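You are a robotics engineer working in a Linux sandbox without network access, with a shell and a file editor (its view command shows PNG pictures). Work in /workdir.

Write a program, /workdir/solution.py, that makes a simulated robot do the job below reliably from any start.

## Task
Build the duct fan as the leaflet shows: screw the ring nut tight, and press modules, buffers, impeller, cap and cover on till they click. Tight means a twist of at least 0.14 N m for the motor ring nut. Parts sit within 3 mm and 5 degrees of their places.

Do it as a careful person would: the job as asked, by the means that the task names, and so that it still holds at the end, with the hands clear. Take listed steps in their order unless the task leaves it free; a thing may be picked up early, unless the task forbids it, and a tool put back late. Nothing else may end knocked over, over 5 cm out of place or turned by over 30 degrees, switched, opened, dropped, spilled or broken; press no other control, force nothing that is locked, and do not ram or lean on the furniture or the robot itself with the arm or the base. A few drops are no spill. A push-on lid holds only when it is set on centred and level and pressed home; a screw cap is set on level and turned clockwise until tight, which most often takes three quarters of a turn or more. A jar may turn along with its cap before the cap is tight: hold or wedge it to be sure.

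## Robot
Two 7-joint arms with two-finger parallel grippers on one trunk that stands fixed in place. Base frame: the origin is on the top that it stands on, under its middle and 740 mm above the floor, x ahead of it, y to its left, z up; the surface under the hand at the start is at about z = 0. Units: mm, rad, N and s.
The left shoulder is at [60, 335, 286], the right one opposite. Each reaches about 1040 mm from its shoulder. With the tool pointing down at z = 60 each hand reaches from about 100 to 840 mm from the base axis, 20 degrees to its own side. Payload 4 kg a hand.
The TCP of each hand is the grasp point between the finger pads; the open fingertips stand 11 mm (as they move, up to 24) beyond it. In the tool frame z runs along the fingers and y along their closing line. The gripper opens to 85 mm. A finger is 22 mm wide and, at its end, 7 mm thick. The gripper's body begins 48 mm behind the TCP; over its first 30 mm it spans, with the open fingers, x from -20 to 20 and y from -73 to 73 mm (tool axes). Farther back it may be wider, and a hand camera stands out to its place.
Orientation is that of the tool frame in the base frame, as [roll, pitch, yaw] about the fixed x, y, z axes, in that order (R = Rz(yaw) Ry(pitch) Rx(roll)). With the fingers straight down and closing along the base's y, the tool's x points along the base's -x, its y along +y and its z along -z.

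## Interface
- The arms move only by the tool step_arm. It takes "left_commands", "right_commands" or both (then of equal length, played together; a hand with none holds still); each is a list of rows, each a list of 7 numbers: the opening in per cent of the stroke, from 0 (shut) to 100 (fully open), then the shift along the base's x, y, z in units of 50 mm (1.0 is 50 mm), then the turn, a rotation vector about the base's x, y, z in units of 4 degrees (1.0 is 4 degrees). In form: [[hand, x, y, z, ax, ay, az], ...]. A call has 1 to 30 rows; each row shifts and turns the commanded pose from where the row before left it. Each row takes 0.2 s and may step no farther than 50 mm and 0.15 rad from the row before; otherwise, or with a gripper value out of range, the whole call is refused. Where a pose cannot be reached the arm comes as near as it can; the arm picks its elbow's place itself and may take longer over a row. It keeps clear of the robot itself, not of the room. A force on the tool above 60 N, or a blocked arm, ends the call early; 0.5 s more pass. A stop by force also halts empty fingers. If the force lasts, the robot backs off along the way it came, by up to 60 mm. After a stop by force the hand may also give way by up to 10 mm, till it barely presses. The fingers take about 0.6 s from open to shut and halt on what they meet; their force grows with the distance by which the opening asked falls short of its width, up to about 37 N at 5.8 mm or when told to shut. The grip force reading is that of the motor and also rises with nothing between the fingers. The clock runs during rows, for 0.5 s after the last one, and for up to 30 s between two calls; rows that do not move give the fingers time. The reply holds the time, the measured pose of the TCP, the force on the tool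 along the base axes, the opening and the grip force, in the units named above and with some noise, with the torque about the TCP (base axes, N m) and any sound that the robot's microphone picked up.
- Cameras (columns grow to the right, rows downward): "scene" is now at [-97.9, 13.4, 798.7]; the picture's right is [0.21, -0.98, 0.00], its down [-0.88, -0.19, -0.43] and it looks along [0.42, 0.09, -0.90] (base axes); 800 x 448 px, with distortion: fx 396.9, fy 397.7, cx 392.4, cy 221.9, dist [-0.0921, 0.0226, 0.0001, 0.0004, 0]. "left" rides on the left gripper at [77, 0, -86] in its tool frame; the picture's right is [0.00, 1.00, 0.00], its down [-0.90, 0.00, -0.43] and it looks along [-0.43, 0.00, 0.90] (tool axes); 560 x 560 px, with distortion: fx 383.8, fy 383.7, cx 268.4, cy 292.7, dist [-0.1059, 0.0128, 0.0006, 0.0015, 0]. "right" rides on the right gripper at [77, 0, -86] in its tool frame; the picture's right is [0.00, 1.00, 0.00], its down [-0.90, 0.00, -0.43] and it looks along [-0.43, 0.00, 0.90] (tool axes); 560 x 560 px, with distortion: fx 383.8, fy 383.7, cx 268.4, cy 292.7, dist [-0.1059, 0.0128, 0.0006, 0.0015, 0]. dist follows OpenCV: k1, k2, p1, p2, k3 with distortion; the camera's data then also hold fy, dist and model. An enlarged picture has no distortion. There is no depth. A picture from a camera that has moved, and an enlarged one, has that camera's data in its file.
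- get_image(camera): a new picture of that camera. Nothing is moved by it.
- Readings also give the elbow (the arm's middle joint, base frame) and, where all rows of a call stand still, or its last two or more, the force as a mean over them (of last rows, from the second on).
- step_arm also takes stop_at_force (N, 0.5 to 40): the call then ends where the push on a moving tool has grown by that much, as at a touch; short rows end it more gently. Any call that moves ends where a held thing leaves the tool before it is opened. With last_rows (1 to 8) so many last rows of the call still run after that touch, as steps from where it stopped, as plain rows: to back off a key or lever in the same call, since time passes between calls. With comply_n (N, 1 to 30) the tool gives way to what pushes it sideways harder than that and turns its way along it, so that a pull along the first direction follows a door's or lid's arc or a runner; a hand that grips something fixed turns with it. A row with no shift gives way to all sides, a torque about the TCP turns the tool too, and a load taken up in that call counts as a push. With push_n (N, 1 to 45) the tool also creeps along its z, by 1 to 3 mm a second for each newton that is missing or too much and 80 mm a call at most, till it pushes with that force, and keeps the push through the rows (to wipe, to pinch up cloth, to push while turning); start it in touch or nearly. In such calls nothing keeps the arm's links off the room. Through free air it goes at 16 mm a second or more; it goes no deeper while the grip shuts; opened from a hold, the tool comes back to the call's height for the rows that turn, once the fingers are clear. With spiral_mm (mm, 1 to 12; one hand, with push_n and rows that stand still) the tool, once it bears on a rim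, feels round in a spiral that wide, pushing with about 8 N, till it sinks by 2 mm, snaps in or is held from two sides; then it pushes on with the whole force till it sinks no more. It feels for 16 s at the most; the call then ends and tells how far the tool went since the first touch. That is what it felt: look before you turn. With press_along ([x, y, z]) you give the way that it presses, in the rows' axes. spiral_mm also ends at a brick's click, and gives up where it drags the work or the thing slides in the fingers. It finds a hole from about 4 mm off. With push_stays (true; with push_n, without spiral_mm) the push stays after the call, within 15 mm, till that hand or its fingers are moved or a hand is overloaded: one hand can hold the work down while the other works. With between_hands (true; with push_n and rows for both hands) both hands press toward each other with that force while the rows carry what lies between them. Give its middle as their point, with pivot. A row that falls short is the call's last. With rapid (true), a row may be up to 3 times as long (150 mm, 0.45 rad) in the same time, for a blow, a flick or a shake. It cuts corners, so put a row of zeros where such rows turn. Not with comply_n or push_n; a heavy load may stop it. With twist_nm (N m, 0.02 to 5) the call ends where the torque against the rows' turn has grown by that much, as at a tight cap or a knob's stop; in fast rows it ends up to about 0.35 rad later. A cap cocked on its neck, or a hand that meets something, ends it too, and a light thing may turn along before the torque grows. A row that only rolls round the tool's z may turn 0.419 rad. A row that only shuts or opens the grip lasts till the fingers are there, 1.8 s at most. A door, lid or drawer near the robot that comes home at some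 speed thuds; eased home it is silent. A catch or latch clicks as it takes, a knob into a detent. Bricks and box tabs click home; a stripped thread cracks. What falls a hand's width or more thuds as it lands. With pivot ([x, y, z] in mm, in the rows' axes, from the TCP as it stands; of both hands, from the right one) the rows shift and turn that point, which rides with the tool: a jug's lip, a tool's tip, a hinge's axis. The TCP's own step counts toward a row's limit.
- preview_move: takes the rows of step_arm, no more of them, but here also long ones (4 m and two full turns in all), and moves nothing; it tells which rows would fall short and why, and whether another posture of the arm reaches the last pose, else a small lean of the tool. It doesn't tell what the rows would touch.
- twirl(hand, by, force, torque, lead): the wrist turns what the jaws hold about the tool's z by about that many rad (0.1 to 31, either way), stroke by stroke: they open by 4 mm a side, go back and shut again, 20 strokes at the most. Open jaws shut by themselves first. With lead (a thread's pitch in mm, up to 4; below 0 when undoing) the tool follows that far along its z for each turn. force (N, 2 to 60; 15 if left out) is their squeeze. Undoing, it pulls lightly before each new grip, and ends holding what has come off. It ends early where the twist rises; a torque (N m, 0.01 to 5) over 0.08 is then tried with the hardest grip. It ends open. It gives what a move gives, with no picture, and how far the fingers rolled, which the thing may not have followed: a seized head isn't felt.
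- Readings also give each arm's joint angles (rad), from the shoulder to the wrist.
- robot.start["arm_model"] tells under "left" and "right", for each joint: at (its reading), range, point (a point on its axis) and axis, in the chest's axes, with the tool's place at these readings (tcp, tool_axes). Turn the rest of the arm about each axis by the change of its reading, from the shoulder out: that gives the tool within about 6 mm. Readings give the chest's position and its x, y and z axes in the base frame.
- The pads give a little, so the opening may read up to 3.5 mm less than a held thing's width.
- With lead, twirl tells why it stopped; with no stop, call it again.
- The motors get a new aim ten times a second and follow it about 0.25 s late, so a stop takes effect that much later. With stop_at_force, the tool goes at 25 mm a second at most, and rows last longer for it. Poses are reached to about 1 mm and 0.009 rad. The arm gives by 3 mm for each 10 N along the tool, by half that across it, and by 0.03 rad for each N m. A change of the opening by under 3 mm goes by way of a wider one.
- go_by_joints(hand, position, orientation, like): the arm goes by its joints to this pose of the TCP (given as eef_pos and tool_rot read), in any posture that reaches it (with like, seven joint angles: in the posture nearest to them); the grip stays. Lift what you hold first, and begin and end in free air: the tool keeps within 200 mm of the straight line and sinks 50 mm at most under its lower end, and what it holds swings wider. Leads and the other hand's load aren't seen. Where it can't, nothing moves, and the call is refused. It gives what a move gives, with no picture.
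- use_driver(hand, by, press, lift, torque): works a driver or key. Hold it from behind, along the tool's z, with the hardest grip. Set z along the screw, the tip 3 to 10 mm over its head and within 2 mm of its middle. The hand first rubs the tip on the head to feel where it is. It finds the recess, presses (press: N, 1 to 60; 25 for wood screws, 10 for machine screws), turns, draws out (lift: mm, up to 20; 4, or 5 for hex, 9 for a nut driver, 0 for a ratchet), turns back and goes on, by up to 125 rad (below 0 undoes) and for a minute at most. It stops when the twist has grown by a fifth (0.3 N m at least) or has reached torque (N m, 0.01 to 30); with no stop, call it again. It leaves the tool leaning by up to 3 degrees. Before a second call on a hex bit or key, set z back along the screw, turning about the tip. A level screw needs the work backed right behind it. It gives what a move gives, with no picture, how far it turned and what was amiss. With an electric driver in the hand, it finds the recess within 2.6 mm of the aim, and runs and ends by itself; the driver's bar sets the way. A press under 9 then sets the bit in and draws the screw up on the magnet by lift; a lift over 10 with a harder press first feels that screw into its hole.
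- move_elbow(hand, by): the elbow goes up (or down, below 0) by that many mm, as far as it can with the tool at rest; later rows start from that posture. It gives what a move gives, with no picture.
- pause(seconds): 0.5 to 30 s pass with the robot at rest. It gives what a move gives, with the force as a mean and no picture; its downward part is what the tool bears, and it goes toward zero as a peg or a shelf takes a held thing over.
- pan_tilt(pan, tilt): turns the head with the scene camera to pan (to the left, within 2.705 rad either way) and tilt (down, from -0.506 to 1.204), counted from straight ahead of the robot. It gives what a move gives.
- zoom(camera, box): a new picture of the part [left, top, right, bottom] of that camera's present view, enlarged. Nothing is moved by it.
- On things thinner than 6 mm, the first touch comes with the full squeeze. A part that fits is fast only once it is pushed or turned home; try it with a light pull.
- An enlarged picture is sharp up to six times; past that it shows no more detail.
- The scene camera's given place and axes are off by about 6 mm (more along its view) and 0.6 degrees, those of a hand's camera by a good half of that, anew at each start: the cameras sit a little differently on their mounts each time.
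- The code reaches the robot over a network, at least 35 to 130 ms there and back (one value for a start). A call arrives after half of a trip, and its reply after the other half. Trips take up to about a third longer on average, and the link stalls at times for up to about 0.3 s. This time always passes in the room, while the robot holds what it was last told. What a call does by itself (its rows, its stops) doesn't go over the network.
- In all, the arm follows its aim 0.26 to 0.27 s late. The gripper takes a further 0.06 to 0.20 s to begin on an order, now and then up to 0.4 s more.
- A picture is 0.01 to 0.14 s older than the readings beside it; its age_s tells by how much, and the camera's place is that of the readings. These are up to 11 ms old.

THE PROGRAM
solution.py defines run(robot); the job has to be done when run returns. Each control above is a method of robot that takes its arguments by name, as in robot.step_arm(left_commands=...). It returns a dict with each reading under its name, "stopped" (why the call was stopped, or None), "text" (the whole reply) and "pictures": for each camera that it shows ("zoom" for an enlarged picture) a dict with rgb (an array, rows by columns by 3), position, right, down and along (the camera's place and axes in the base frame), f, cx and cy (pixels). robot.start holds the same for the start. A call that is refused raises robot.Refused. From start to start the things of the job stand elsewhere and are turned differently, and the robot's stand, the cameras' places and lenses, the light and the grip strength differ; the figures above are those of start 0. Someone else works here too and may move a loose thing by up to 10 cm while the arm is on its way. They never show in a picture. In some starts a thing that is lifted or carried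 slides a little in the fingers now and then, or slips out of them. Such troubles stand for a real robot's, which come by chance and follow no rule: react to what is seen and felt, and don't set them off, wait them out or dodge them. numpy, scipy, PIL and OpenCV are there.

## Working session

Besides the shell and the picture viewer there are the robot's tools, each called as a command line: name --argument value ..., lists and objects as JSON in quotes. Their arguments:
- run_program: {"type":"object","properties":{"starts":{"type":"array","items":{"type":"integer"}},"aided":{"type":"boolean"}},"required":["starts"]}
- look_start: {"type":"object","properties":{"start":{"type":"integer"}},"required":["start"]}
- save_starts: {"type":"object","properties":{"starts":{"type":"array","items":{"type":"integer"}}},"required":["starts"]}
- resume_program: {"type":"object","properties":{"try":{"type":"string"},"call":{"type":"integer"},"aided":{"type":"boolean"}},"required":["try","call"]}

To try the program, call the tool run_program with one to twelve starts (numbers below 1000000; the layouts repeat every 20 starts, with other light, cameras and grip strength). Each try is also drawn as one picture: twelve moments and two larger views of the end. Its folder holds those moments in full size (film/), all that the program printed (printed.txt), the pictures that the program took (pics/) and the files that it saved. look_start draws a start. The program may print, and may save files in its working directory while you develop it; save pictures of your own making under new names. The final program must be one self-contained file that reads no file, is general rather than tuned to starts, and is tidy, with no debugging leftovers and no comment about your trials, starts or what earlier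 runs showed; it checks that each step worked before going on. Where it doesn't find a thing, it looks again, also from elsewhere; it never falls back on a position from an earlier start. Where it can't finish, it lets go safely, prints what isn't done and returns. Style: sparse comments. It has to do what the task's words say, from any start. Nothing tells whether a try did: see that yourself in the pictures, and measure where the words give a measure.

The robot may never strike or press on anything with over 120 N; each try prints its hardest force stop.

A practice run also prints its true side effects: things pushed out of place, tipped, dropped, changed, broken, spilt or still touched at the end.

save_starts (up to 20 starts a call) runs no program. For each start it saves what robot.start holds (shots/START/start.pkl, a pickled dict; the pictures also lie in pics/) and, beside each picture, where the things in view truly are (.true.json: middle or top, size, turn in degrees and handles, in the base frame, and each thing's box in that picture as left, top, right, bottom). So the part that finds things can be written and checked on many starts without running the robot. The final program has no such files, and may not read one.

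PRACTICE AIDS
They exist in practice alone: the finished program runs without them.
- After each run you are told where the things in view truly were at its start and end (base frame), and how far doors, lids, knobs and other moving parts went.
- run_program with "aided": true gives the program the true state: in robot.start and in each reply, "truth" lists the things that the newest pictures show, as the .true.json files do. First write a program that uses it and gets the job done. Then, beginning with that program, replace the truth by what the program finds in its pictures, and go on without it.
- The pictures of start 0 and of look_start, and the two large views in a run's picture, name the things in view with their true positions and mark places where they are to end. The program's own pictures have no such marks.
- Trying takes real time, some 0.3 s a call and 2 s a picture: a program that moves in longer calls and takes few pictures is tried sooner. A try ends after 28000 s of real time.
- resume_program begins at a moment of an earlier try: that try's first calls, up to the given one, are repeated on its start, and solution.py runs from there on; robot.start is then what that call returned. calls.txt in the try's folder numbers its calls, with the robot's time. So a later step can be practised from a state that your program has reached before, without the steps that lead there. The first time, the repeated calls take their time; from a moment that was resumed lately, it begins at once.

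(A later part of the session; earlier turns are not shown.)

```bash
cd /workdir; wc -l src/*.py; ls dev runs | head -80; cat src/a_geom.py
```

```text
  238 src/a_geom.py
  130 src/b_models.py
  334 src/c_vision.py
  282 src/d_arm.py
  232 src/e_world.py
  137 src/f_plan.py
  240 src/g_job.py
 1593 total
dev:
b.py
base0.py
base1.py
cal16.pkl
cal16b.pkl
cals.pkl
dims.py
e1.py
e2.py
e3.py
e4.py
e5.py
e6.py
e6b.py
e7.py
e8.py
e9.py
ef.py
fake.py
fits.pkl
fits_m1.pkl
fits_m2.pkl
g1.py
g2.py
g3.py
g4.py
g5.py
gather.py
kin0.py
kin1.py
last.sh
lib.py
mont.py
mount16.pkl
t1.py
tcal.py
tpart.py
tsurvey.py
util.py

runs:
002_start1
003_start1
004_start16
005_start16
006_start16
007_start16
008_start16
009_start16
010_start16
011_start16
012_start16
013_start16
014_start16
015_start16
016_start21
016_start23
016_start28
016_start35
017_start20
017_start22
017_start24
017_start25
017_start26
017_start27
017_start29
017_start31
017_start34
017_start36
017_start38
017_start39
"""Builds the duct fan. Every part is found by eye, measured in the fingers and fitted by feel.

Lengths are in mm, angles in rad, poses are 4 x 4 matrices in the base frame.
"""
from dataclasses import dataclass
from functools import lru_cache
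from itertools import combinations, islice, product

import cv2
import numpy as np
from scipy.optimize import least_squares
from scipy.spatial.transform import Rotation

X, Y, Z = np.eye(3)
DEG = np.pi / 180


class Trouble(Exception):
    """A step did not work out."""


class Blocked(Trouble):
    """The arm cannot go where it is asked to, and has not moved there."""


# ---------------------------------------------------------------- geometry

def frame(position=(0, 0, 0), turn=(0, 0, 0)):
    """Poses from positions and rotation vectors."""
    position, turn = np.broadcast_arrays(np.asarray(position, float), np.asarray(turn, float))
    pose = np.zeros(position.shape[:-1] + (4, 4))
    pose[..., :3, :3] = Rotation.from_rotvec(np.array(turn).reshape(-1, 3)).as_matrix().reshape(turn.shape + (3,))
    pose[..., :3, 3] = position
    pose[..., 3, 3] = 1
    return pose


def about(axis, angles):
    return frame(turn=np.multiply.outer(angles, axis))


def spins(count, period=2 * np.pi):
    return about(Z, np.arange(count) * period / count)


def from_axes(position, axes):
    return frame(position, Rotation.from_matrix(np.array(axes, float).T).as_rotvec())


def products(*poses):
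    """Every product of one pose from each of the sets."""
    result = np.eye(4)[None]
    for factor in poses:
        result = (result[:, None] @ np.reshape(factor, (1, -1, 4, 4))).reshape(-1, 4, 4)
    return result


inv = np.linalg.inv


def place(pose):
    return pose[..., :3, 3]


def carry(pose, points):
    return points @ np.swapaxes(pose[..., :3, :3], -1, -2) + place(pose)[..., None, :]


def raised(pose, by):
    return frame(np.multiply.outer(by, Z)) @ pose


def rotation_of(pose):
    return Rotation.from_matrix(pose[..., :3, :3]).as_rotvec()


def length(v):
    return np.linalg.norm(v, axis=-1)


def unit(v):
    return v / (length(v)[..., None] + 1e-12)


def dot(a, b):
    return np.sum(a * b, -1)


def angle_between(a, b):
    return np.arccos(np.clip(dot(unit(a), unit(b)), -1, 1))


def angle_about(axis, a, b):
    return np.arctan2(dot(axis, np.cross(a, b)), dot(a, b) - dot(a, axis) * dot(b, axis))


def pointing(position, way):
    """The pose at a position whose z axis is turned the shortest way to point along `way`."""
    return frame(position, unit(np.cross(Z, way) + 1e-9 * X) * angle_between(Z, way))


def lean(pose):
    """How far the z axis of a pose is off the vertical, pointing up."""
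    return angle_between(pose[..., :3, 2], Z)


def outline(size, count):
    """Points, tangents and outward normals round a circle (a radius) or a rectangle (two half sides)."""
    if np.isscalar(size):
        a = np.arange(count) * 2 * np.pi / count
        normal = np.c_[np.cos(a), np.sin(a), 0 * a]
        points = normal * size
    else:
        normal = np.repeat([X, Y, -X, -Y], count // 4, axis=0)
        along = np.tile(np.linspace(-0.85, 0.85, count // 4), 4)
        points = (normal + np.cross(Z, normal) * along[:, None]) * [*size, 0]
    return points, np.cross(Z, normal), normal


def outside(size, x, y):
    return np.hypot(x, y) - size if np.isscalar(size) else np.maximum(abs(x) - size[0], abs(y) - size[1])


@dataclass
class Solid:
    """An upright cylinder or box, perhaps hollow. It `shows` all its edges, only a bright top, or nothing."""
    size: object
    low: float
    high: float
    hole: object = None
    at: tuple = (0, 0)
    shows: str = 'all'
    opaque: bool = True

    def distance(self, points):
        x, y, z = points[..., 0] - self.at[0], points[..., 1] - self.at[1], points[..., 2]
        side = outside(self.size, x, y)
        if self.hole is not None:
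            side = np.maximum(side, -outside(self.hole, x, y))
        end = np.maximum(self.low - z, z - self.high)
        return np.hypot(np.maximum(side, 0), np.maximum(end, 0)) + np.minimum(np.maximum(side, end), 0)

    def corners(self):
        if np.isscalar(self.size):
            ring = outline(self.size, 16)[0]
        else:
            ring = np.array([(x, y, 0) for x in (-1, 0, 1) for y in (-1, 0, 1) if x or y]) * [*self.size, 0]
        return np.vstack([ring + [*self.at, z] for z in (self.low, self.high)])

    def edges(self, eyes, step):
        """Yields points on the edges, their tangents, and the way to the darker side where that is known."""
        if self.shows == 'nothing':
            return
        top = self.shows == 'top'
        for size, sign in (self.size, 1), (self.hole, -1):
            if size is not None:
                points, tangents, normals = outline(size, 4 * max(4, round(1.6 * np.mean(size) / step)))
                for z in [self.high] if top else [self.low, self.high]:
                    yield points + [*self.at, z], tangents, normals * sign * top
        if not top:
            if np.isscalar(self.size):
                way = eyes[:, :2] - self.at
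                spread = np.arccos(np.minimum(1, self.size / length(way)))
                a = np.arctan2(way[:, 1], way[:, 0]) + np.outer([-1, 1], spread)
                feet = self.size * np.stack([np.cos(a), np.sin(a), 0 * a], -1)[:, :, None]
            else:
                feet = np.array([(x, y, 0) for x in (-1, 1) for y in (-1, 1)]) * [*self.size, 0]
            for foot in feet:
                yield foot + [*self.at, 0] + np.outer(np.arange(self.low + step / 2, self.high, step), Z), Z, 0 * Z


def polar(radius, angle, z):
    return np.stack(np.broadcast_arrays(radius * np.cos(angle), radius * np.sin(angle), z), -1)


@dataclass
class Line:
    """An edge drawn through some points. Seen from above, it is `darker` to its left (1) or its right (-1)."""
    points: np.ndarray
    darker: int = 0

    def edges(self, eyes, step):
        for start, end in zip(self.points, self.points[1:]):
            count = max(1, round(length(end - start) / step))
            tangent = unit(end - start)
            yield np.linspace(start, end, 2 * count + 1)[1::2], tangent, self.darker * np.cross(Z, tangent)


class Shape:
    def __init__(self, *solids, lines=(), step=None):
        self.solids, self.lines = solids, tuple(lines)
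        self.corners = np.vstack([solid.corners() for solid in solids])
        self.middle = (self.corners.min(0) + self.corners.max(0)) / 2
        self.radius = length(self.corners - self.middle).max()
        self.step = step or self.radius / 12

    def distance(self, points):
        return np.min([solid.distance(points) for solid in self.solids], axis=0)

    def edges(self, eyes):
        """The edges as seen from each of the eyes, and an evenly spaced choice of their points in sight."""
        pieces = [np.broadcast_arrays(*piece, eyes[:, None])[:3]
                  for source in self.solids + self.lines for piece in source.edges(eyes, self.step)]
        points, tangents, darker = (np.concatenate(column, 1) for column in zip(*pieces))
        steps = np.geomspace(1, self.radius, 9)[:, None]
        rays = points[:, :, None] + unit(eyes[:, None] - points)[:, :, None] * steps
        clear = np.min([solid.distance(rays) for solid in self.solids if solid.opaque], axis=(0, 3)) > -0.08
        broadside = length(np.cross(tangents, unit(eyes[:, None] - points)))
        return points, tangents, darker, clear & (np.arange(points.shape[1]) * 0.618 % 1 < 1.3 * broadside)


def turned_over(shape):
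    return frame(shape.middle, np.pi * Y) @ frame(-shape.middle)


def clearance(things, points, cap=40.0):
    """Distance of each point from the nearest of the (shape, pose) things, up to a cap."""
    flat = points.reshape(-1, 3)
    result = np.full(len(flat), cap)
    for shape, pose in things:
        near = length(flat - carry(pose, shape.middle)[0]) < shape.radius + cap
        if near.any():
            result[near] = np.minimum(result[near], shape.distance(carry(inv(pose), flat[near])))
    return result.reshape(points.shape[:-1])


def gap(shape, poses, things):
    """How near the shape, at each of the poses, comes to the things."""
    room = clearance(things, carry(poses, shape.corners)).min(1)
    marks = np.vstack([carry(pose, other.corners) for other, pose in things])
    marks = marks[length(marks - place(poses).mean(0)) < 130 + length(np.ptp(place(poses), axis=0)) / 2]
    return np.minimum(room, clearance([(shape, np.eye(4))], carry(inv(poses), marks)).min(1, initial=np.inf))


def hidden(things, points, eye):
    """Whether one of the things is at each point or between it and the eye."""
    rays = points[:, None] + unit(eye - points)[:, None] * np.r_[0:12:2, 12:120:4][:, None]
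    return clearance(things, rays, 1.0).min(1) < 0.4
```

```bash
cd /workdir; cat src/b_models.py
```

```text
# ---------------------------------------------------------------- the things

@dataclass
class Grip:
    """Pads `width` apart, centred on `centre`, with the fingertips `depth` beyond it."""
    width: float
    centre: tuple
    depth: float
    turns: np.ndarray


@dataclass(eq=False)
class Kind:
    """A part, with its origin under the middle of its foot.

    It meets its seat when its foot is at the height `entry`. It looks the same in so many
    `folds` of a turn (0: it is round), and if `keyed` it only fits in those.
    """
    name: str
    colour: str
    shape: Shape
    grip: Grip
    seats: list
    entry: float
    folds: int = 0
    keyed: bool = False
    spare_grips: tuple = ()
    may_lie: bool = False
    reversible: bool = False
    clicks: bool = True


ROUND, ACROSS, ENDS = spins(24), spins(2), spins(2) @ about(Z, np.pi / 2)
BOARD_TOP, PLATE_TOP = 9, 68
PEGS = [(x, y) for x in (-66, 66) for y in (-66, 66)]


def module(name, colour, half, seat, screws=()):
    slots = [side * (half - 3.5 - 2.5 * k) for side in (-1, 1) for k in range(3) if not screws]
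    vents = [Line(np.array([(x + 0.53 * edge, y, 22) for y in (-6, 6)]), edge) for x in slots for edge in (-1, 1)]
    heads = [Solid(3.2, 22, 22.8, at=(x, 0)) for x in screws] or [Solid(5.05, 22, 22.7, shows='top')]
    shape = Shape(Solid((half - 0.23, 8.75), 0, 22), *heads, lines=vents)
    spare = Grip(18, (0, 0, 11), 4, ACROSS), Grip(2 * half, (0, 0, 11), 4, ENDS)
    return Kind(name, colour, shape, Grip(18, (0, 0, 15), 5, ACROSS), [seat], 74.2, 2, True, spare, True)


def blade(angle):
    sweep = np.linspace(-1, 1, 6)
    return Line(np.vstack([polar(25, angle - 0.29, 3), polar(44, angle + 0.35 * sweep, 7.4 + 5.25 * sweep),
                           polar(25, angle + 0.29, 11.8)]))


MOTOR = Kind('motor', 'steel',
             Shape(Solid(22, 0, 12.4), Solid(22, 12.4, 28.2), Solid(22, 28.2, 41.5), Solid(20.5, 41.5, 42.4, shows='top'),
                   Solid(5.85, 42.4, 47.2), Solid(2.95, 47.2, 78.5)),
             Grip(6, (0, 0, 62), 11, ROUND), [frame((0, 0, 33))], 64,
             spare_grips=(Grip(44, (0, 0, 26), 8, ROUND),), may_lie=True, clicks=False)
NUT = Kind('ring nut', 'dark', Shape(Solid(27.13, 0, 12, hole=24), Solid(26.3, 10.1, 13.2, hole=7.83)),
           Grip(54.5, (0, 0, 8.5), 4, ROUND), [frame((0, 0, 65))], 80, clicks=False)
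TERMINAL = module('terminal block', 'orange', 20, frame((67, 0, PLATE_TOP), Z * np.pi / 2), screws=(-13, 0, 13))
HUMIDITY = module('humidity module', 'blue', 16, frame((0, -67, PLATE_TOP)))
TIMER = module('timer module', 'green', 24, frame((0, 67, PLATE_TOP)))
BUFFER = Kind('rubber buffer', 'black', Shape(Solid(8.92, 0, 15.8, hole=3.73)),
              Grip(18, (0, 0, 12), 5, ROUND), [frame((*peg, PLATE_TOP)) for peg in PEGS], 79,
              may_lie=True, reversible=True)
IMPELLER = Kind('impeller', 'teal',
                Shape(Solid(19.85, 0, 24, shows='top'), Solid(3.25, 24, 24.1),
                      Solid(44, 0, 13, hole=19, shows='nothing', opaque=False),
                      lines=map(blade, np.arange(7) * 2 * np.pi / 7)),
                Grip(39.5, (0, 0, 19.5), 4.5, ROUND), [frame((0, 0, 80))], 112, 7)
CAP = Kind('shaft cap', 'red', Shape(Solid(12, 0, 9.75), Solid(9, 9.75, 14, shows='top')),
           Grip(24, (0, 0, 8), 4, ROUND), [frame((0, 0, 104))], 112, may_lie=True)
RING = Kind('air guide ring', 'dark', Shape(Solid(50.46, 0, 37, hole=47.1)),
            Grip(3.5, (0, 48.8, 33), 5, ROUND), [frame((0, 0, PLATE_TOP))], 72.5, reversible=True, clicks=False)
COVER = Kind('cover', 'white',
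             Shape(Solid((86, 86), 0, 56.5), Solid(21.9, 56.5, 70, shows='top'),
                   lines=[Line(polar(61.9, np.linspace(0.1, 0.68, 5) + k * np.pi / 4, 56.5), 1) for k in range(8)], step=6),
             Grip(44, (0, 0, 65), 5, ROUND), [frame((0, 0, PLATE_TOP))], 73.3, 4, True)
ORDER = MOTOR, NUT, TERMINAL, HUMIDITY, TIMER, BUFFER, IMPELLER, CAP, RING, COVER

HOUSING = Shape(Solid((86, 86), 0, PLATE_TOP, hole=46.85, shows='nothing'),
                Solid((82.4, 82.4), PLATE_TOP, 73.3, (80.3, 80.3), shows='top'),
                Solid(52.97, PLATE_TOP, 72.5, 50.85, shows='top'),
                Solid(25.46, 0, 63.9, 22.13, shows='top'),
                Solid((11.77, 22.64), PLATE_TOP, 74.2, (9.33, 20.27), (67, 0), 'top'),
                Solid((18.54, 11.77), PLATE_TOP, 74.2, (16.29, 9.33), (0, -67), 'top'),
                Solid((26.53, 11.77), PLATE_TOP, 74.2, (24.28, 9.33), (0, 67), 'top'),
                *(Solid(3.15, PLATE_TOP, 78.7, at=peg, shows='top') for peg in PEGS), step=5)
CRADLE = Shape(*(Solid((26, 26), 0, PLATE_TOP, at=(x, y)) for x in (-73, 73) for y in (-73, 73)))
BOARD = Solid((180, 450), -50, BOARD_TOP, at=(50, 0))
BENCH = Shape(BOARD, Solid((1500, 1500), -100, 0))
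WALLS = Shape(Solid((1000, 1500), 0, 1500, hole=(900, 670), at=(-430, 0)))
LEAFLET = Shape(Solid((110, 250), 0, 270, at=(355, 0)))
POLE = Shape(Solid((40, 20), 0, 400, at=(-22, 0)), Solid((95, 40), 400, 900, at=(-95, 0)))
POLE_FOOT = Shape(Solid(47, 0, 70), Solid((80, 24), 75, 130))

# Logarithmic red and blue against green, and the range of brightness against that of the board.
COLOURS = {'board': (-0.115, 0.15, -3, 3), 'wood': (0.175, -0.28, -3, 3), 'steel': (0, 0, -0.7, 3),
           'dark': (0, 0, -3, 0.2), 'black': (0, 0, -3, -0.6), 'white': (0, 0, 0.35, 3),
           'blue': (-0.3, 0.38, -3, 3), 'green': (-0.46, -0.36, -3, 3), 'red': (1.08, 0.06, -3, 3),
           'teal': (-0.62, 0.05, -3, 3), 'orange': (0.6, -0.65, -3, 3)}


def tip(width):
    """How far the fingertips stand beyond the TCP at an opening."""
    return 11 + (np.sqrt(57.1 ** 2 - (width / 2 - 4.9) ** 2) - 43) * 13 / 13.9


@lru_cache(None)
def fingers(width):
    end = tip(width)
    blocks = [(11, 0, 7.5, 37.5, 0), (11, 7.5, 15, 37.5, 7), (19.5, 0, 33, 57, 36)]
    return Shape(Solid((20, 73), -100, -48),
                 *(Solid((half, (far - near) / 2), end - back, end - front, at=(0, side * (width + near + far) / 2))
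                   for half, near, far, back, front in blocks for side in (-1, 1)))


WRIST = Shape(Solid(38, -170, -100), Solid(42, -260, -215), Solid((18, 14), -121, -83, at=(82, 0)),
              Solid((19, 46), -168, -142, at=(54, 0)), Solid((14, 15), -125, -82, at=(-43, 0)))


@lru_cache(None)
def hand(width):
    return Shape(*fingers(width).solids, *WRIST.solids)


DOWN = about(Y, np.pi)
CLUTTER = 100  # no loose part stands higher
```

```bash
cd /workdir; cat src/c_vision.py
```

```text
# ---------------------------------------------------------------- pictures

def camera_pose(picture):
    return from_axes(picture['position'], [picture[axis] for axis in ('right', 'down', 'along')])


def ball(centre, radius):
    return centre + radius * np.vstack([outline(1.0, 8)[0], Z * 0.7, -Z * 0.7])


def sample(image, pixels):
    return cv2.remap(image, pixels.astype(np.float32), None, cv2.INTER_LINEAR, borderMode=cv2.BORDER_REPLICATE)


class View:
    """A picture without distortion. The things in `screens` may hide what is looked at."""

    def __init__(self, rgb, pose, f, centre):
        self.rgb, self.pose, self.f, self.centre = rgb, pose, f, np.array(centre, float)
        self.log = np.log(rgb.astype(np.float32) + 14)
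        self.screens = []
        self.blurred = {}

    def smooth(self, sigma):
        sigma = round(1.25 ** round(np.log(sigma) / np.log(1.25)), 2)
        if sigma not in self.blurred:
            self.blurred[sigma] = cv2.GaussianBlur(self.log, (0, 0), sigma)
        return self.blurred[sigma]

    @property
    def eye(self):
        return place(self.pose)

    def project(self, points):
        seen = (points - self.eye) @ self.pose[:3, :3]
        return self.centre + self.f * seen[..., :2] / seen[..., 2:]

    def ray(self, pixels):
        flat = (pixels - self.centre) / self.f
        return unit(flat @ self.pose[:3, :2].T + self.pose[:3, 2])

    def at_height(self, pixels, z):
        ray = self.ray(pixels)
        return self.eye + ray * ((z - self.eye[2]) / ray[..., 2])[..., None]

    def scale(self, point):
        """Pixels per mm at a point."""
        return self.f / dot(point - self.eye, self.pose[:3, 2])

    def holds(self, pixels):
        return ((pixels > 3) & (pixels < np.array(self.rgb.shape[1::-1]) - 4)).all(-1)

    def behind(self, things, points):
        """Which of the points are seen within the outline of one of the things."""
        mask = np.zeros(self.rgb.shape[:2], np.uint8)
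        for shape, pose in things:
            for solid in shape.solids:
                corners = carry(pose, solid.corners())
                if self.scale(corners).min() > 0:
                    cv2.fillConvexPoly(mask, cv2.convexHull(self.project(corners).clip(-9999, 9999).astype(np.int32)), 1)
        return sample(mask, self.project(points)) > 0

    def edges(self, shape, poses):
        """For each pose: edge points, their pixels, the normals there, the side that is darker, and what is in sight."""
        points, tangents, darker, shown = shape.edges(carry(inv(poses), self.eye[None])[:, 0])
        pixels = self.project(carry(poses, points))
        normals = unit(self.project(carry(poses, points + 0.1 * tangents)) - pixels)[..., ::-1] * [1, -1]
        polarity = np.sign(dot(self.project(carry(poses, points + 0.1 * darker)) - pixels, normals))
        return points, pixels, normals, polarity, shown

    def match(self, shape, poses, reach, grain=None):
        """How well the edges of each pose show in the picture when shifted by up to `reach` mm.

        Gives the scores by shift, and the shifts in pixels.
        """
        grain = grain or shape.radius / 22
        pitch = max(1.0, grain * self.scale(carry(poses[0], shape.middle)[0]))
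        _, pixels, normals, polarity, shown = self.edges(shape, poses)
        shown &= self.holds(pixels)
        span = int(np.ceil(reach * self.scale(carry(poses[0], shape.middle)[0]) / pitch))
        low = pixels.min((0, 1)) - (span + 2) * pitch
        cells = np.round((pixels - low) / pitch).astype(int)
        grid = low + pitch * np.stack(np.meshgrid(*map(np.arange, cells.max((0, 1)) + span + 3)), -1)
        image = sample(self.smooth(max(0.6, 0.55 * pitch)), grid)
        down, right = np.gradient(image, axis=(0, 1))
        responses = []
        for a in np.arange(12) * np.pi / 12:
            across, along = right * np.cos(a) + down * np.sin(a), down * np.cos(a) - right * np.sin(a)
            strength = np.maximum(length(across) - 1.5 * length(along), 0) * self.holds(grid)
            strength = (0.5 * strength / (strength + 0.04) + 0.6 * strength / (strength + 0.25)).astype(np.float32)
            responses.append([strength, strength * (across.sum(2) < 0), strength * (across.sum(2) > 0)])
        responses = np.array([[cv2.GaussianBlur(r, (0, 0), 0.8) for r in trio] for trio in responses])
        windows = np.lib.stride_tricks.sliding_window_view(responses, (2 * span + 1,) * 2, axis=(2, 3))
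        turn = np.round(np.arctan2(normals[..., 1], normals[..., 0]) * 12 / np.pi).astype(int) % 24
        sides = (polarity * np.where(turn < 12, 1, -1)).astype(int)
        scores = [(windows[t[s] % 12, side[s], c[s, 1] - span, c[s, 0] - span].sum(0) - 0.1 * s.sum()) / len(s)
                  for t, side, c, s in zip(turn, sides, cells, shown)]
        shifts = np.stack(np.meshgrid(*[np.arange(-span, span + 1) * pitch] * 2), -1)
        return np.reshape(scores, (len(poses), -1)), shifts.reshape(-1, 2)

    def nearest_edges(self, pixels, normals, polarity, reach, sigma):
        """How far along each normal the picture has an edge, and how clear it is."""
        t = np.arange(-int(2 * reach / sigma) - 3, int(2 * reach / sigma) + 4) * sigma / 2
        lines = pixels[:, None] + t[:, None] * normals[:, None]
        aside = normals[:, None, ::-1] * [1, -1] * 2 * sigma
        profile = sum(sample(self.smooth(sigma), lines + k * aside) for k in (-1, 0, 1)) / 3
        slope, t = profile[:, 4:] - profile[:, :-4], t[2:-2]
        strength = length(slope) * (polarity[:, None] * slope.sum(2) <= 0)
        before, middle, after = strength[:, :-2], strength[:, 1:-1], strength[:, 2:]
        peaks = middle * ((middle >= before) & (middle > after))
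        best = np.arange(len(pixels)), np.argmax(peaks / (peaks + 0.25) * np.exp(-(t[1:-1] / reach) ** 2), axis=1)
        vertex = (before - after)[best] / (2 * (before - 2 * middle + after)[best] - 1e-9)
        return t[1:-1][best[1]] + np.clip(vertex, -1, 1) * sigma / 2, peaks[best] ** 2 / (peaks[best] ** 2 + 0.07 ** 2)


@dataclass
class Fit:
    pose: np.ndarray
    support: float
    evidence: float


FREE = np.array([20, 20, 20, 0.5, 0.5, 0.5])
UPRIGHT = np.array([20, 20, 20, 0.002, 0.002, 0.5])
LEVEL = np.array([5, 5, 5, 0.01, 0.01, 0.01])


def fit(shape, pose, views, reaches, slack=FREE, axes=np.eye(4)):
    """Moves the pose until the shape's edges lie on those in the views, sought within each reach in turn.

    `slack` is how far the pose is expected to shift and turn, along and about the given axes.
    Several views may each be off by a little.
    """
    stiffness = np.r_[slack, np.full(2 * len(views), 0.25 if len(views) > 1 else 0.001)] ** -2.0
    moved = np.zeros(len(stiffness))
    free = [None] * len(views)
    for turn, reach in enumerate(reaches):
        middle = carry(pose, shape.middle)[0]
        normal_matrix, pull, agreement = np.diag(stiffness), -moved * stiffness, []
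        for index, view in enumerate(views):
            points, pixels, normals, polarity, shown = (a[0] for a in view.edges(shape, pose[None]))
            points = carry(pose, points)
            if turn in (0, len(reaches) // 2):
                free[index] = ~hidden(view.screens, points, view.eye)
            use = shown & free[index] & view.holds(pixels)
            if use.sum() < 8:
                continue
            points, pixels, normals, scale = points[use], pixels[use], normals[use], view.scale(middle)
            own = slice(6 + 2 * index, 8 + 2 * index)
            sigma = max(0.8, 0.12 * scale, reach * scale / 10)
            offset, clear = view.nearest_edges(pixels + moved[own] * scale, normals, polarity[use],
                                               max(2.0, reach * scale), sigma)
            weight = clear / (1 + (offset / max(0.8, 0.45 * reach * scale)) ** 2) ** 2
            shifts = np.stack([dot(view.project(points + 0.01 * a) - pixels, normals) for a in np.eye(3)], -1)
            shifts /= 0.01 * scale
            rates = np.zeros((len(points), len(moved)))
            rates[:, :6] = np.c_[shifts @ axes[:3, :3], np.cross(points - middle, shifts) @ axes[:3, :3]]
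            rates[:, own] = normals
            trust = weight / (0.5 + 0.5 * reach) ** 2
            normal_matrix += rates.T @ (rates * trust[:, None])
            pull += rates.T @ (trust * offset / scale)
            agreement.append(weight)
            view.dbg = pixels + moved[own] * scale, weight, moved[own] * scale  # DEV
        step = np.linalg.solve(normal_matrix, pull)
        moved += step
        pose = frame(middle + axes[:3, :3] @ step[:3], axes[:3, :3] @ step[3:6]) @ frame(-middle) @ pose
    agreement = np.concatenate([np.zeros(4), *agreement])
    return Fit(pose, agreement.mean(), (agreement - 0.3).sum())


def crossing(views, pixels, guess):
    """The point nearest to the rays through one pixel of each view; the guess gives what they leave open."""
    across = [np.eye(3) - np.outer(ray, ray) for ray in map(View.ray, views, pixels)]
    pull = sum(a @ (view.eye - guess) for a, view in zip(across, views))
    return guess + np.linalg.solve(sum(across) + 1e-3 * np.eye(3), pull)


def search(shape, poses, views, reach, tries, slack=FREE, grain=None, axes=np.eye(4)):
    """Fits the shape from the most promising of the poses, each sought within `reach` mm; best fit first."""
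    middles = carry(poses, shape.middle)[:, 0]
    scores, seen = 0, []
    for view in views:
        by_shift, shifts = view.match(shape, poses, reach, grain)
        scores = scores + by_shift.max(1)
        seen.append(view.project(middles) + shifts[by_shift.argmax(1)])
    size = grain or shape.radius / 22
    fits = []
    for index in np.argsort(-scores)[:tries]:
        pixels = [pixel[index] for pixel in seen]
        found = crossing(views, pixels, middles[index])
        reaches = np.geomspace(3.5 * size, 0.8, 9)
        fits.append(fit(shape, frame(found - middles[index]) @ poses[index], views, reaches, slack, axes))
    return sorted(fits, key=lambda f: -f.evidence)


def sight_housing(view, housing):
    """The housing as it appears in one view, sought widely."""
    nearer = frame(np.outer(np.arange(-21, 22, 3.5), unit(view.eye - carry(housing, HOUSING.middle)[0])))
    starts = products(nearer, housing, about(Z, np.array([-0.8, 0, 0.8]) * DEG))
    found = search(HOUSING, starts, [view], 26, 3, LEVEL * 2, 0.7)[0]
    return fit(HOUSING, found.pose, [view], [1.2, 1, 0.8, 0.6, 0.6], LEVEL)


def calibrate(sightings, housing):
    """From (view, apparent pose) pairs of the housing: the correction to the camera's mount, and the true pose."""
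    marks = np.vstack([outline(80.0, 8)[0], 0 * Z]) + 72 * Z

    def unknowns(x):
        return frame(x[:3], x[3:6] / 1000), housing @ frame(x[6:9], Z * x[9] / 1000)

    def misfit(x):
        correction, pose = unknowns(x)
        errors = [view.project(carry(view.pose @ inv(view.pose @ correction) @ pose, marks))
                  - view.project(carry(apparent, marks)) for view, apparent in sightings]
        return np.r_[np.ravel(errors), x[:6] / 15, x[8] / 1.5]

    return unknowns(least_squares(misfit, np.zeros(10), loss='soft_l1').x)


def postures(kind):
    """The ways a part may lie, in groups: upright, propped up, on a side, upside down."""
    yaws = spins(round(36 / kind.folds), 2 * np.pi / kind.folds) if kind.folds else np.eye(4)[None]
    if kind is COVER:
        return [yaws, products(yaws, about(X, np.pi))]
    groups = [yaws, products(frame(turn=outline(15 * DEG, 8)[0]), yaws)]
    if kind.keyed:
        groups += [products(yaws, about(axis, np.pi / 2)) for axis in (X, -X, Y, -Y)]
    elif kind.may_lie:
        groups += [products(spins(12, np.pi), about(axis, np.pi / 2)) for axis in ([Y] if kind.reversible else [Y, -Y])]
    return groups if kind.reversible else groups + [products(yaws, about(X, np.pi))]


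def resting(shape, poses, spot):
    """The poses, moved so that the shape's middle is over the spot and its lowest point level with it."""
    middles = carry(poses, shape.middle)[..., 0, :]
    lowest = carry(poses, shape.corners)[..., 2].min(-1)
    return frame(spot - middles * [1, 1, 0] - np.multiply.outer(lowest, Z)) @ poses


def recognise(kind, spot, views, reach, convincing):
    """The best fit of a part that lies near the spot, for each group of postures; the likeliest first."""
    upright, *others = (resting(kind.shape, group, spot) for group in postures(kind))
    fits = search(kind.shape, upright, views, reach, 3, UPRIGHT)[:1]
    if fits[0].support < convincing:
        fits += [search(kind.shape, group, views, reach, 3)[0] for group in others]
    recognise.dbg = list(fits)  # DEV
    return sorted(fits, key=lambda f: -f.evidence - (10 + 0.1 * abs(f.evidence)) * (f is fits[0]))


def floor_at(bench, points):
    """The height of the board or the table under the points."""
    return BOARD_TOP * (BOARD.distance(carry(inv(bench), points) * [1, 1, 0]) < 0)


def level_with(view, housing):
    """The housing's pose, moved along the line of sight to its proper height."""
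    plate = view.at_height(view.project(carry(housing, Z * PLATE_TOP)[0]), PLATE_TOP)
    return frame(plate * [1, 1, 0], rotation_of(housing) * Z)


def find_housing(view):
    """Looks for the housing all over a picture of the table."""
    fits = [search(HOUSING, products(frame((x, y, 0)), about(Z, np.array([-3, 0, 3]) * DEG)), [view], 60, 1, LEVEL, 2)[0]
            for x in (220, 320, 420) for y in range(-300, 301, 100)]
    return level_with(view, max(fits, key=lambda f: f.evidence).pose)


class Survey:
    """The table from above, pieced together from views in which the `screens` are left out."""
    PITCH = 2.0

    def __init__(self, views, bench):
        self.views, self.bench = views, bench
        x, y = np.arange(-60, place(bench)[0] + 330, self.PITCH), place(bench)[1] + np.arange(-650, 650, self.PITCH)
        self.grid = np.stack(np.meshgrid(x, y, [12.0]), -1)[:, :, 0]
        on_board = floor_at(bench, self.grid)[..., None] > 0
        plain = np.where(on_board, [*COLOURS['board'][:2], 0], [*COLOURS['wood'][:2], 0.16])
        self.colour, self.source = plain.copy(), np.full(plain.shape[:2], -1)
        margin = np.zeros(plain.shape[:2])
        for index, view in enumerate(views):
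            pixels = view.project(self.grid)
            inside = np.minimum(pixels, view.rgb.shape[1::-1] - pixels).min(-1) - 3
            inside *= (view.scale(self.grid) > 0) & ~view.behind(view.screens, self.grid)
            if (inside > 0).any():
                colour = sample(view.smooth(1.0), pixels) @ np.array([(1, -1, 0), (0, -1, 1), (1 / 3,) * 3]).T
                colour -= np.median((colour - plain)[inside > 0], axis=0)
                better = inside > margin
                self.colour[better], self.source[better], margin[better] = colour[better], index, inside[better]
        shaded = self.colour[..., 2] < -0.3
        off_board = BOARD.distance(carry(inv(bench), self.grid)) > 4
        misfits = {name: length(self.colour[..., :2] - tint[:2]) for name, tint in COLOURS.items()}
        misfits['board'] += 0.2 * shaded + off_board
        self.nearest = np.min(list(misfits.values()), axis=0)

    def strike_out(self, shape, pose):
        for index, view in enumerate(self.views):
            covered = cv2.dilate(view.behind([(shape, pose)], self.grid).astype(np.uint8), np.ones((7, 7)))
            self.source[(covered > 0) & (self.source == index)] = -1

    def patches(self, kind):
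        """Yields where the part's colour is densest: the density, the spot on the floor, and the view."""
        *tint, darkest, brightest = COLOURS[kind.colour]
        shade = self.colour[..., 2]
        mask = (length(self.colour[..., :2] - tint) <= self.nearest) & (darkest < shade) & (shade < brightest)
        mask = cv2.morphologyEx((mask & (self.source >= 0)).astype(np.float32), cv2.MORPH_OPEN, np.ones((2, 2)))
        size = kind.shape.radius / self.PITCH
        disc = cv2.getStructuringElement(cv2.MORPH_ELLIPSE, (2 * round(0.9 * size) + 1,) * 2)
        density = cv2.GaussianBlur(cv2.filter2D(mask, -1, disc / disc.sum()), (0, 0), size / 4)
        while density.max() > 0.07:
            cell = np.unravel_index(density.argmax(), density.shape)
            distance = length(self.grid - self.grid[cell])
            view = self.views[self.source.flat[np.argmin(np.where(self.source >= 0, distance, np.inf))]]
            spot = view.at_height(view.project(self.grid[cell]), 5 + kind.shape.middle[2])
            yield density[cell], np.r_[spot[:2], floor_at(self.bench, spot[None])], view
            density[distance < 1.3 * kind.shape.radius] = 0

    def find(self, kind, unless=()):
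        """The pose of the likeliest part of this kind, if any, leaving out the spots given."""
        best, best_score = None, 0.42
        patches = (patch for patch in self.patches(kind) if all(length(patch[1] - spot) > 25 for spot in unless))
        for density, spot, view in islice(patches, 6):
            found = recognise(kind, spot, [view], 4 + 0.45 * kind.shape.radius, 0.45)[0]
            score = found.support + 0.4 * min(density, 0.5)
            if score > best_score:
                middle = carry(found.pose, kind.shape.middle)[0]
                height = middle[2] - carry(found.pose, kind.shape.corners)[:, 2].min()
                under = view.at_height(view.project(middle), spot[2] + height) - height * Z
                best, best_score = resting(kind.shape, found.pose, under), score
            if score > 0.68:
                break
        self.dbg = best_score  # DEV
        return best
```

```bash
cd /workdir; cat src/d_arm.py
```

```text
# ---------------------------------------------------------------- the robot

class Chain:
    """Kinematics of an arm with its elbow up."""

    def __init__(self, model, chest):
        self.zero, self.limits = np.array(model['at']), np.array(model['range'])
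        self.points, self.axes = np.array(model['point']) + chest, unit(np.array(model['axis'], float))
        self.tool = from_axes(np.add(model['tcp'], chest), model['tool_axes'])
        self.shoulder = self.points[1]
        self.upper, self.fore, self.hand = length(np.diff([*self.points[1::2], place(self.tool)], axis=0))

    def forward(self, angles):
        """The tool poses, and the points and axes of the joints."""
        pose, points, axes = np.tile(np.eye(4), (len(angles), 1, 1)), [], []
        for point, axis, angle in zip(self.points, self.axes, (angles - self.zero).T):
            points.append(carry(pose, point[None])[:, 0])
            axes.append(pose[:, :3, :3] @ axis)
            pose = pose @ frame(point, np.outer(angle, axis)) @ frame(-point)
        return pose @ self.tool, np.stack(points, 1), np.stack(axes, 1)

    def inverse(self, poses):
        """The joint angles, and how far they stay from their limits (below 0 when out of reach)."""
        wrist = place(poses) - self.hand * poses[:, :3, 2]
        span = wrist - self.shoulder
        far = length(span)
        q = np.zeros((len(poses), 7))
        q[:, 0] = np.arctan2(span[:, 1], span[:, 0]) * self.axes[0, 2]
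        q[:, 3] = np.arccos(np.clip((far ** 2 - self.upper ** 2 - self.fore ** 2) / (2 * self.upper * self.fore),
                                    -0.95, 0.98))
        q[:, 1] = np.arccos(span[:, 2] / far) - np.arcsin(np.clip(self.fore * np.sin(q[:, 3]) / far, -1, 1))
        q[:, 5] = 1
        used = [0, 1, 3]
        for _ in range(4):
            _, points, axes = self.forward(q)
            rates = np.cross(axes[:, used], points[:, 5:6] - points[:, used])
            step = np.linalg.solve(rates @ rates.transpose(0, 2, 1) + 100 * np.eye(3),
                                   rates @ (wrist - points[:, 5])[..., None])
            q[:, used] += np.clip(step[..., 0], -0.5, 0.5)
        for joint, column in (4, 2), (5, 2), (6, 0):
            now, points, axes = self.forward(q)
            q[:, joint] += angle_about(axes[:, joint], now[:, :3, column], poses[:, :3, column])
        margin = np.minimum(q - self.limits[:, 0], self.limits[:, 1] - q)
        margin[:, 6] -= 0.2
        return q, np.where(length(points[:, 5] - wrist) < 3, margin.min(1), -1)


class Link:
    """The robot, with its latest readings and what it has heard."""

    def __init__(self, robot):
        self.robot, self.state, self.clicks = robot, dict(robot.start), 0

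    def call(self, name, **arguments):
        try:
            reply = getattr(self.robot, name)(**arguments)
        except self.robot.Refused as refusal:
            raise Blocked(f'{name} was refused: {refusal}') from None
        self.state.update(reply)
        self.clicks += any(line.startswith('heard') and ('snap' in line or 'click' in line)
                           for line in reply['text'].splitlines())
        return reply


class Camera:
    def __init__(self, link, name):
        self.link, self.name = link, name
        self.lens = link.state['pictures'][name]
        self.correction = np.eye(4)

    def zoom(self, pose, points):
        """An enlarged picture of the points, from the camera that stands at the pose."""
        height, width = self.lens['rgb'].shape[:2]
        seen = carry(inv(pose), points)
        flat = np.clip(seen[:, :2] / np.maximum(seen[:, 2:], 1), -1.3, 1.3)
        pixels = flat * (1 + self.lens['dist'][0] * dot(flat, flat))[:, None] * self.lens['f']
        pixels += self.lens['cx'], self.lens['cy']
        size = np.array([width, height])
        half = size / 2 * np.clip((np.ptp(pixels, axis=0) / size).max(), 1 / 6, 1)
        middle = np.clip((pixels.min(0) + pixels.max(0)) / 2, half, size - half)
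        box = np.r_[middle - half, middle + half].round().astype(int).tolist()
        picture = self.link.call('zoom', camera=self.name, box=box)['pictures']['zoom']
        return View(picture['rgb'], camera_pose(picture) @ self.correction, picture['f'], (picture['cx'], picture['cy']))


class Arm:
    def __init__(self, link, side, world):
        self.link, self.side, self.world = link, side, world
        self.chain = Chain(link.state['arm_model'][side], np.array(link.state['chest position']))
        self.camera = Camera(link, side)
        self.mount = inv(self.pose) @ camera_pose(self.camera.lens)
        self.asked = 85.0
        self.load = None
        self.housing = None

    def read(self, name):
        return np.array(self.link.state[f'{self.side}_{name}'], float)

    @property
    def pose(self):
        return frame(self.read('eef_pos'), Rotation.from_euler('xyz', self.read('tool_rot')).as_rotvec())

    @property
    def opening(self):
        return float(np.clip(self.read('opening').round(), 0, 85))

    def check_load(self):
        if self.load and self.read('opening') < 2:
            self.world.lose(self)
            raise Trouble('the part is not between the fingers')

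    def outline(self):
        """Points on the hand and on what it holds, in the tool frame."""
        points = [hand(self.opening).corners]
        if self.load:
            points.append(carry(self.load.pose, self.load.kind.shape.corners))
        return np.vstack(points)

    def body(self):
        """The arm as it stands now, as things."""
        joints = self.chain.forward(self.read('joint angles')[None])[1][0]
        ends = [joints[1] * [1, 1, 0], *joints[1::2], place(self.pose) - 190 * self.pose[:3, 2]]
        links = [(Shape(Solid(52, -35, length(end - start) + 35)), pointing(start, end - start))
                 for start, end in zip(ends, ends[1:])]
        return links + [(hand(self.opening), self.pose)]

    def obstacles(self, *without):
        return self.world.obstacles(self, without)

    def room_for_links(self, angles):
        points = self.chain.forward(angles)[1]
        along = np.linspace(points[:, 3], points[:, 5], 5, axis=1)
        along = np.concatenate([along, (points[:, 1:2] + points[:, 3:4]) / 2], axis=1)
        return clearance(self.world.tall(self), along, 100.0).min(1) - 52

    def assess(self, poses):
        """Joint angles for the poses and a cost of being there, infinite where the arm can't."""
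        angles, margin = self.chain.inverse(poses)
        possible = (margin > 0.03) & (self.room_for_links(angles) > 5)
        return angles, np.where(possible, 8 * np.maximum(0.4 - margin, 0), np.inf)

    def effort(self, angles):
        return abs(angles - self.read('joint angles')).max(1)

    def play(self, steps, **options):
        """Runs rows of (shift, turn); tells whether they ran to their end."""
        rows = np.c_[np.full(len(steps), self.asked / 0.85), np.array(steps) / np.repeat([50, 4 * DEG], 3)]
        rows[:, 0] = rows[:, 0].clip(0, 100)
        for first in range(0, len(rows), 30):
            reply = self.link.call('step_arm', **{f'{self.side}_commands': rows[first:first + 30].tolist()}, **options)
            self.check_load()
            if reply['stopped']:
                return False
        return True

    def way_to(self, pose):
        return np.r_[place(pose) - place(self.pose), rotation_of(pose @ inv(self.pose))]

    def glide(self, pose):
        way = self.way_to(pose)
        t = np.linspace(0, 1, 1 + int(np.ceil(max(2, length(way[:3]) / 22, length(way[3:]) / 0.075))))
        return self.play(np.outer(np.diff(t ** 3 * (10 - 15 * t + 6 * t * t)), way))

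    def feel(self, pose, force, step=4.0):
        """Moves slowly towards the pose; tells whether it got there without a touch."""
        way = self.way_to(pose)
        count = int(np.ceil(max(1, length(way[:3]) / step, length(way[3:]) / 0.04)))
        return self.play([way / count] * count, stop_at_force=force)

    def settle(self, pose):
        for _ in range(5):
            self.glide(pose)
            way = self.way_to(pose)
            if length(way[:2]) < 0.3 and length(way[3:]) < 0.01:
                break

    def rest(self, rows, **options):
        return self.play(np.zeros((rows, 6)), **options)

    def open(self, width):
        width = min(width, 85.0)
        if width != self.asked:
            self.asked = width
            self.rest(1)

    def rise(self, height=CLUTTER + 15):
        """Goes straight up till the hand and its load are above a height."""
        missing = height - carry(self.pose, self.outline())[:, 2].min()
        if missing > 3 and not self.glide(raised(self.pose, missing)):
            raise Trouble('the hand was stopped on its way up')

    def travel(self, goal):
        """Goes through free air to the pose, rising or drawing the arm in where the direct way is blocked."""
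        start, here = self.read('joint angles'), self.pose
        end = self.chain.inverse(goal[None])[0][0]
        drawn_in = self.chain.forward(np.array([(q[0], 0.15, 0, 1.7, 0, np.pi - 1.85, q[6]) for q in (start, end)]))[0]
        stops = np.array([here, raised(here, 90), *drawn_in, raised(goal, 90), goal])
        angles, cost = self.assess(stops)
        angles[0] = start
        points, things = self.outline(), self.obstacles()

        @lru_cache(None)
        def room_on(first, second):
            path = np.linspace(angles[first], angles[second], 24)
            swept = carry(self.chain.forward(path)[0], points)
            room = np.minimum(clearance(things, swept).min(1), self.room_for_links(path))
            lowest = swept[..., 2].min(1)
            if np.isinf(cost[second]) or lowest.min() < min(CLUTTER + 10, lowest[0], lowest[-1]) - 12:
                return -np.inf
            return np.inf if room.min() > room[0] - 1 and room[-1] > 5 else room.min()

        routes = [(0, *by_way_of, 5) for count in range(5) for by_way_of in combinations(range(1, 5), count)]
        route = next((route for margin in (20, 10, 2) for route in routes
                      if all(room_on(*leg) > margin for leg in zip(route, route[1:]))), None)
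        if route is None:
            raise Blocked('there is no free way')
        for index in route[1:]:
            reply = self.link.call('go_by_joints', hand=self.side, position=place(stops[index]).tolist(),
                                   orientation=Rotation.from_matrix(stops[index, :3, :3]).as_euler('xyz').tolist(),
                                   like=angles[index].tolist())
            self.check_load()
            if reply['stopped']:
                raise Trouble(f'the {self.side} arm was stopped on its way')

    def zoom(self, points):
        view = self.camera.zoom(self.pose @ self.mount @ self.camera.correction, points)
        view.screens = [(fingers(self.opening), self.pose)]
        return view

    def zoom_on(self, shape, pose, margin):
        return self.zoom(np.vstack([carry(pose, shape.corners) + shift for shift in outline(float(margin), 4)[0]]))

    def view(self, target, radius, earlier=(), distance=205, turned=0.0, slant=(0, 35 * DEG)):
        """Looks at a ball round the target, from a side that the earlier views have not shown.

        The camera is also `turned` at least that far from each of them; `slant` bounds the
        angle between its line of sight and the vertical.
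        """
        distance = max(distance, 3.3 * radius)
        aside = max(0.0, 0.5 - np.arcsin(radius / distance))
        aims = unit(np.array([(np.tan(a), -0.23, 1) for a in (-aside, 0, aside)]))
        aims = np.vstack([aims * distance * far for far in (1, 1.3, 1.7)])
        leans = frame(turn=np.array([0 * X, X, -X, Y, -Y, 1.7 * X, -1.7 * X]) * 20 * DEG)
        level = frame(target, Z * angle_about(Z, Y, self.pose[:3, 1]))
        cameras = products(level, spins(12), leans, DOWN, frame(turn=rotation_of(self.mount)), frame(-aims))
        poses, sight = cameras @ inv(self.mount), place(cameras) - target
        angles, cost = self.assess(poses)
        cost += 0.7 * self.effort(angles) + 0.8 * lean(poses @ DOWN) + 3 * (length(sight) / distance - 1)
        cost += 10 * abs(angle_between(sight, Z) - np.clip(angle_between(sight, Z), *slant))
        for view in earlier:
            cost += 12 * np.maximum(33 * DEG - angle_between(sight, view.eye - target), 0)
            cost += 3 * np.maximum(turned - length(rotation_of(inv(view.pose) @ cameras)), 0)
        best = np.argsort(cost)[:250]
        poses, sight, cost = poses[best], sight[best], cost[best]
        things, body = self.obstacles(), carry(poses, self.outline())
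        cost[(clearance(things, body).min(1) < 15) | (body[..., 2].min(1) < CLUTTER)] = np.inf
        around = target + outline(0.6 * radius, 6)[0]
        lines = around[:, None] + unit(sight)[:, None, None] * np.arange(radius, distance, 8)[:, None]
        cost += 4 * (clearance(things, lines, 2.0).min(2) < 0).mean(1)
        self.first_way(poses, cost)
        return self.zoom(ball(target, radius))

    def first_way(self, poses, cost):
        """Travels to the cheapest of the poses that it can get to, and gives its index."""
        for index in np.argsort(cost)[:12]:
            if not np.isfinite(cost[index]):
                break
            try:
                self.travel(poses[index])
                return index
            except Blocked:
                continue
        raise Blocked(f'the {self.side} arm cannot get there')

    def park(self):
        if length(place(self.pose) - place(self.world.home(self))) > 30:
            self.rise()
            poses = self.world.home(self) @ spins(12)
            angles, cost = self.assess(poses)
            self.first_way(poses, cost + abs(angles[:, 6]) / 2 + self.effort(angles))
```

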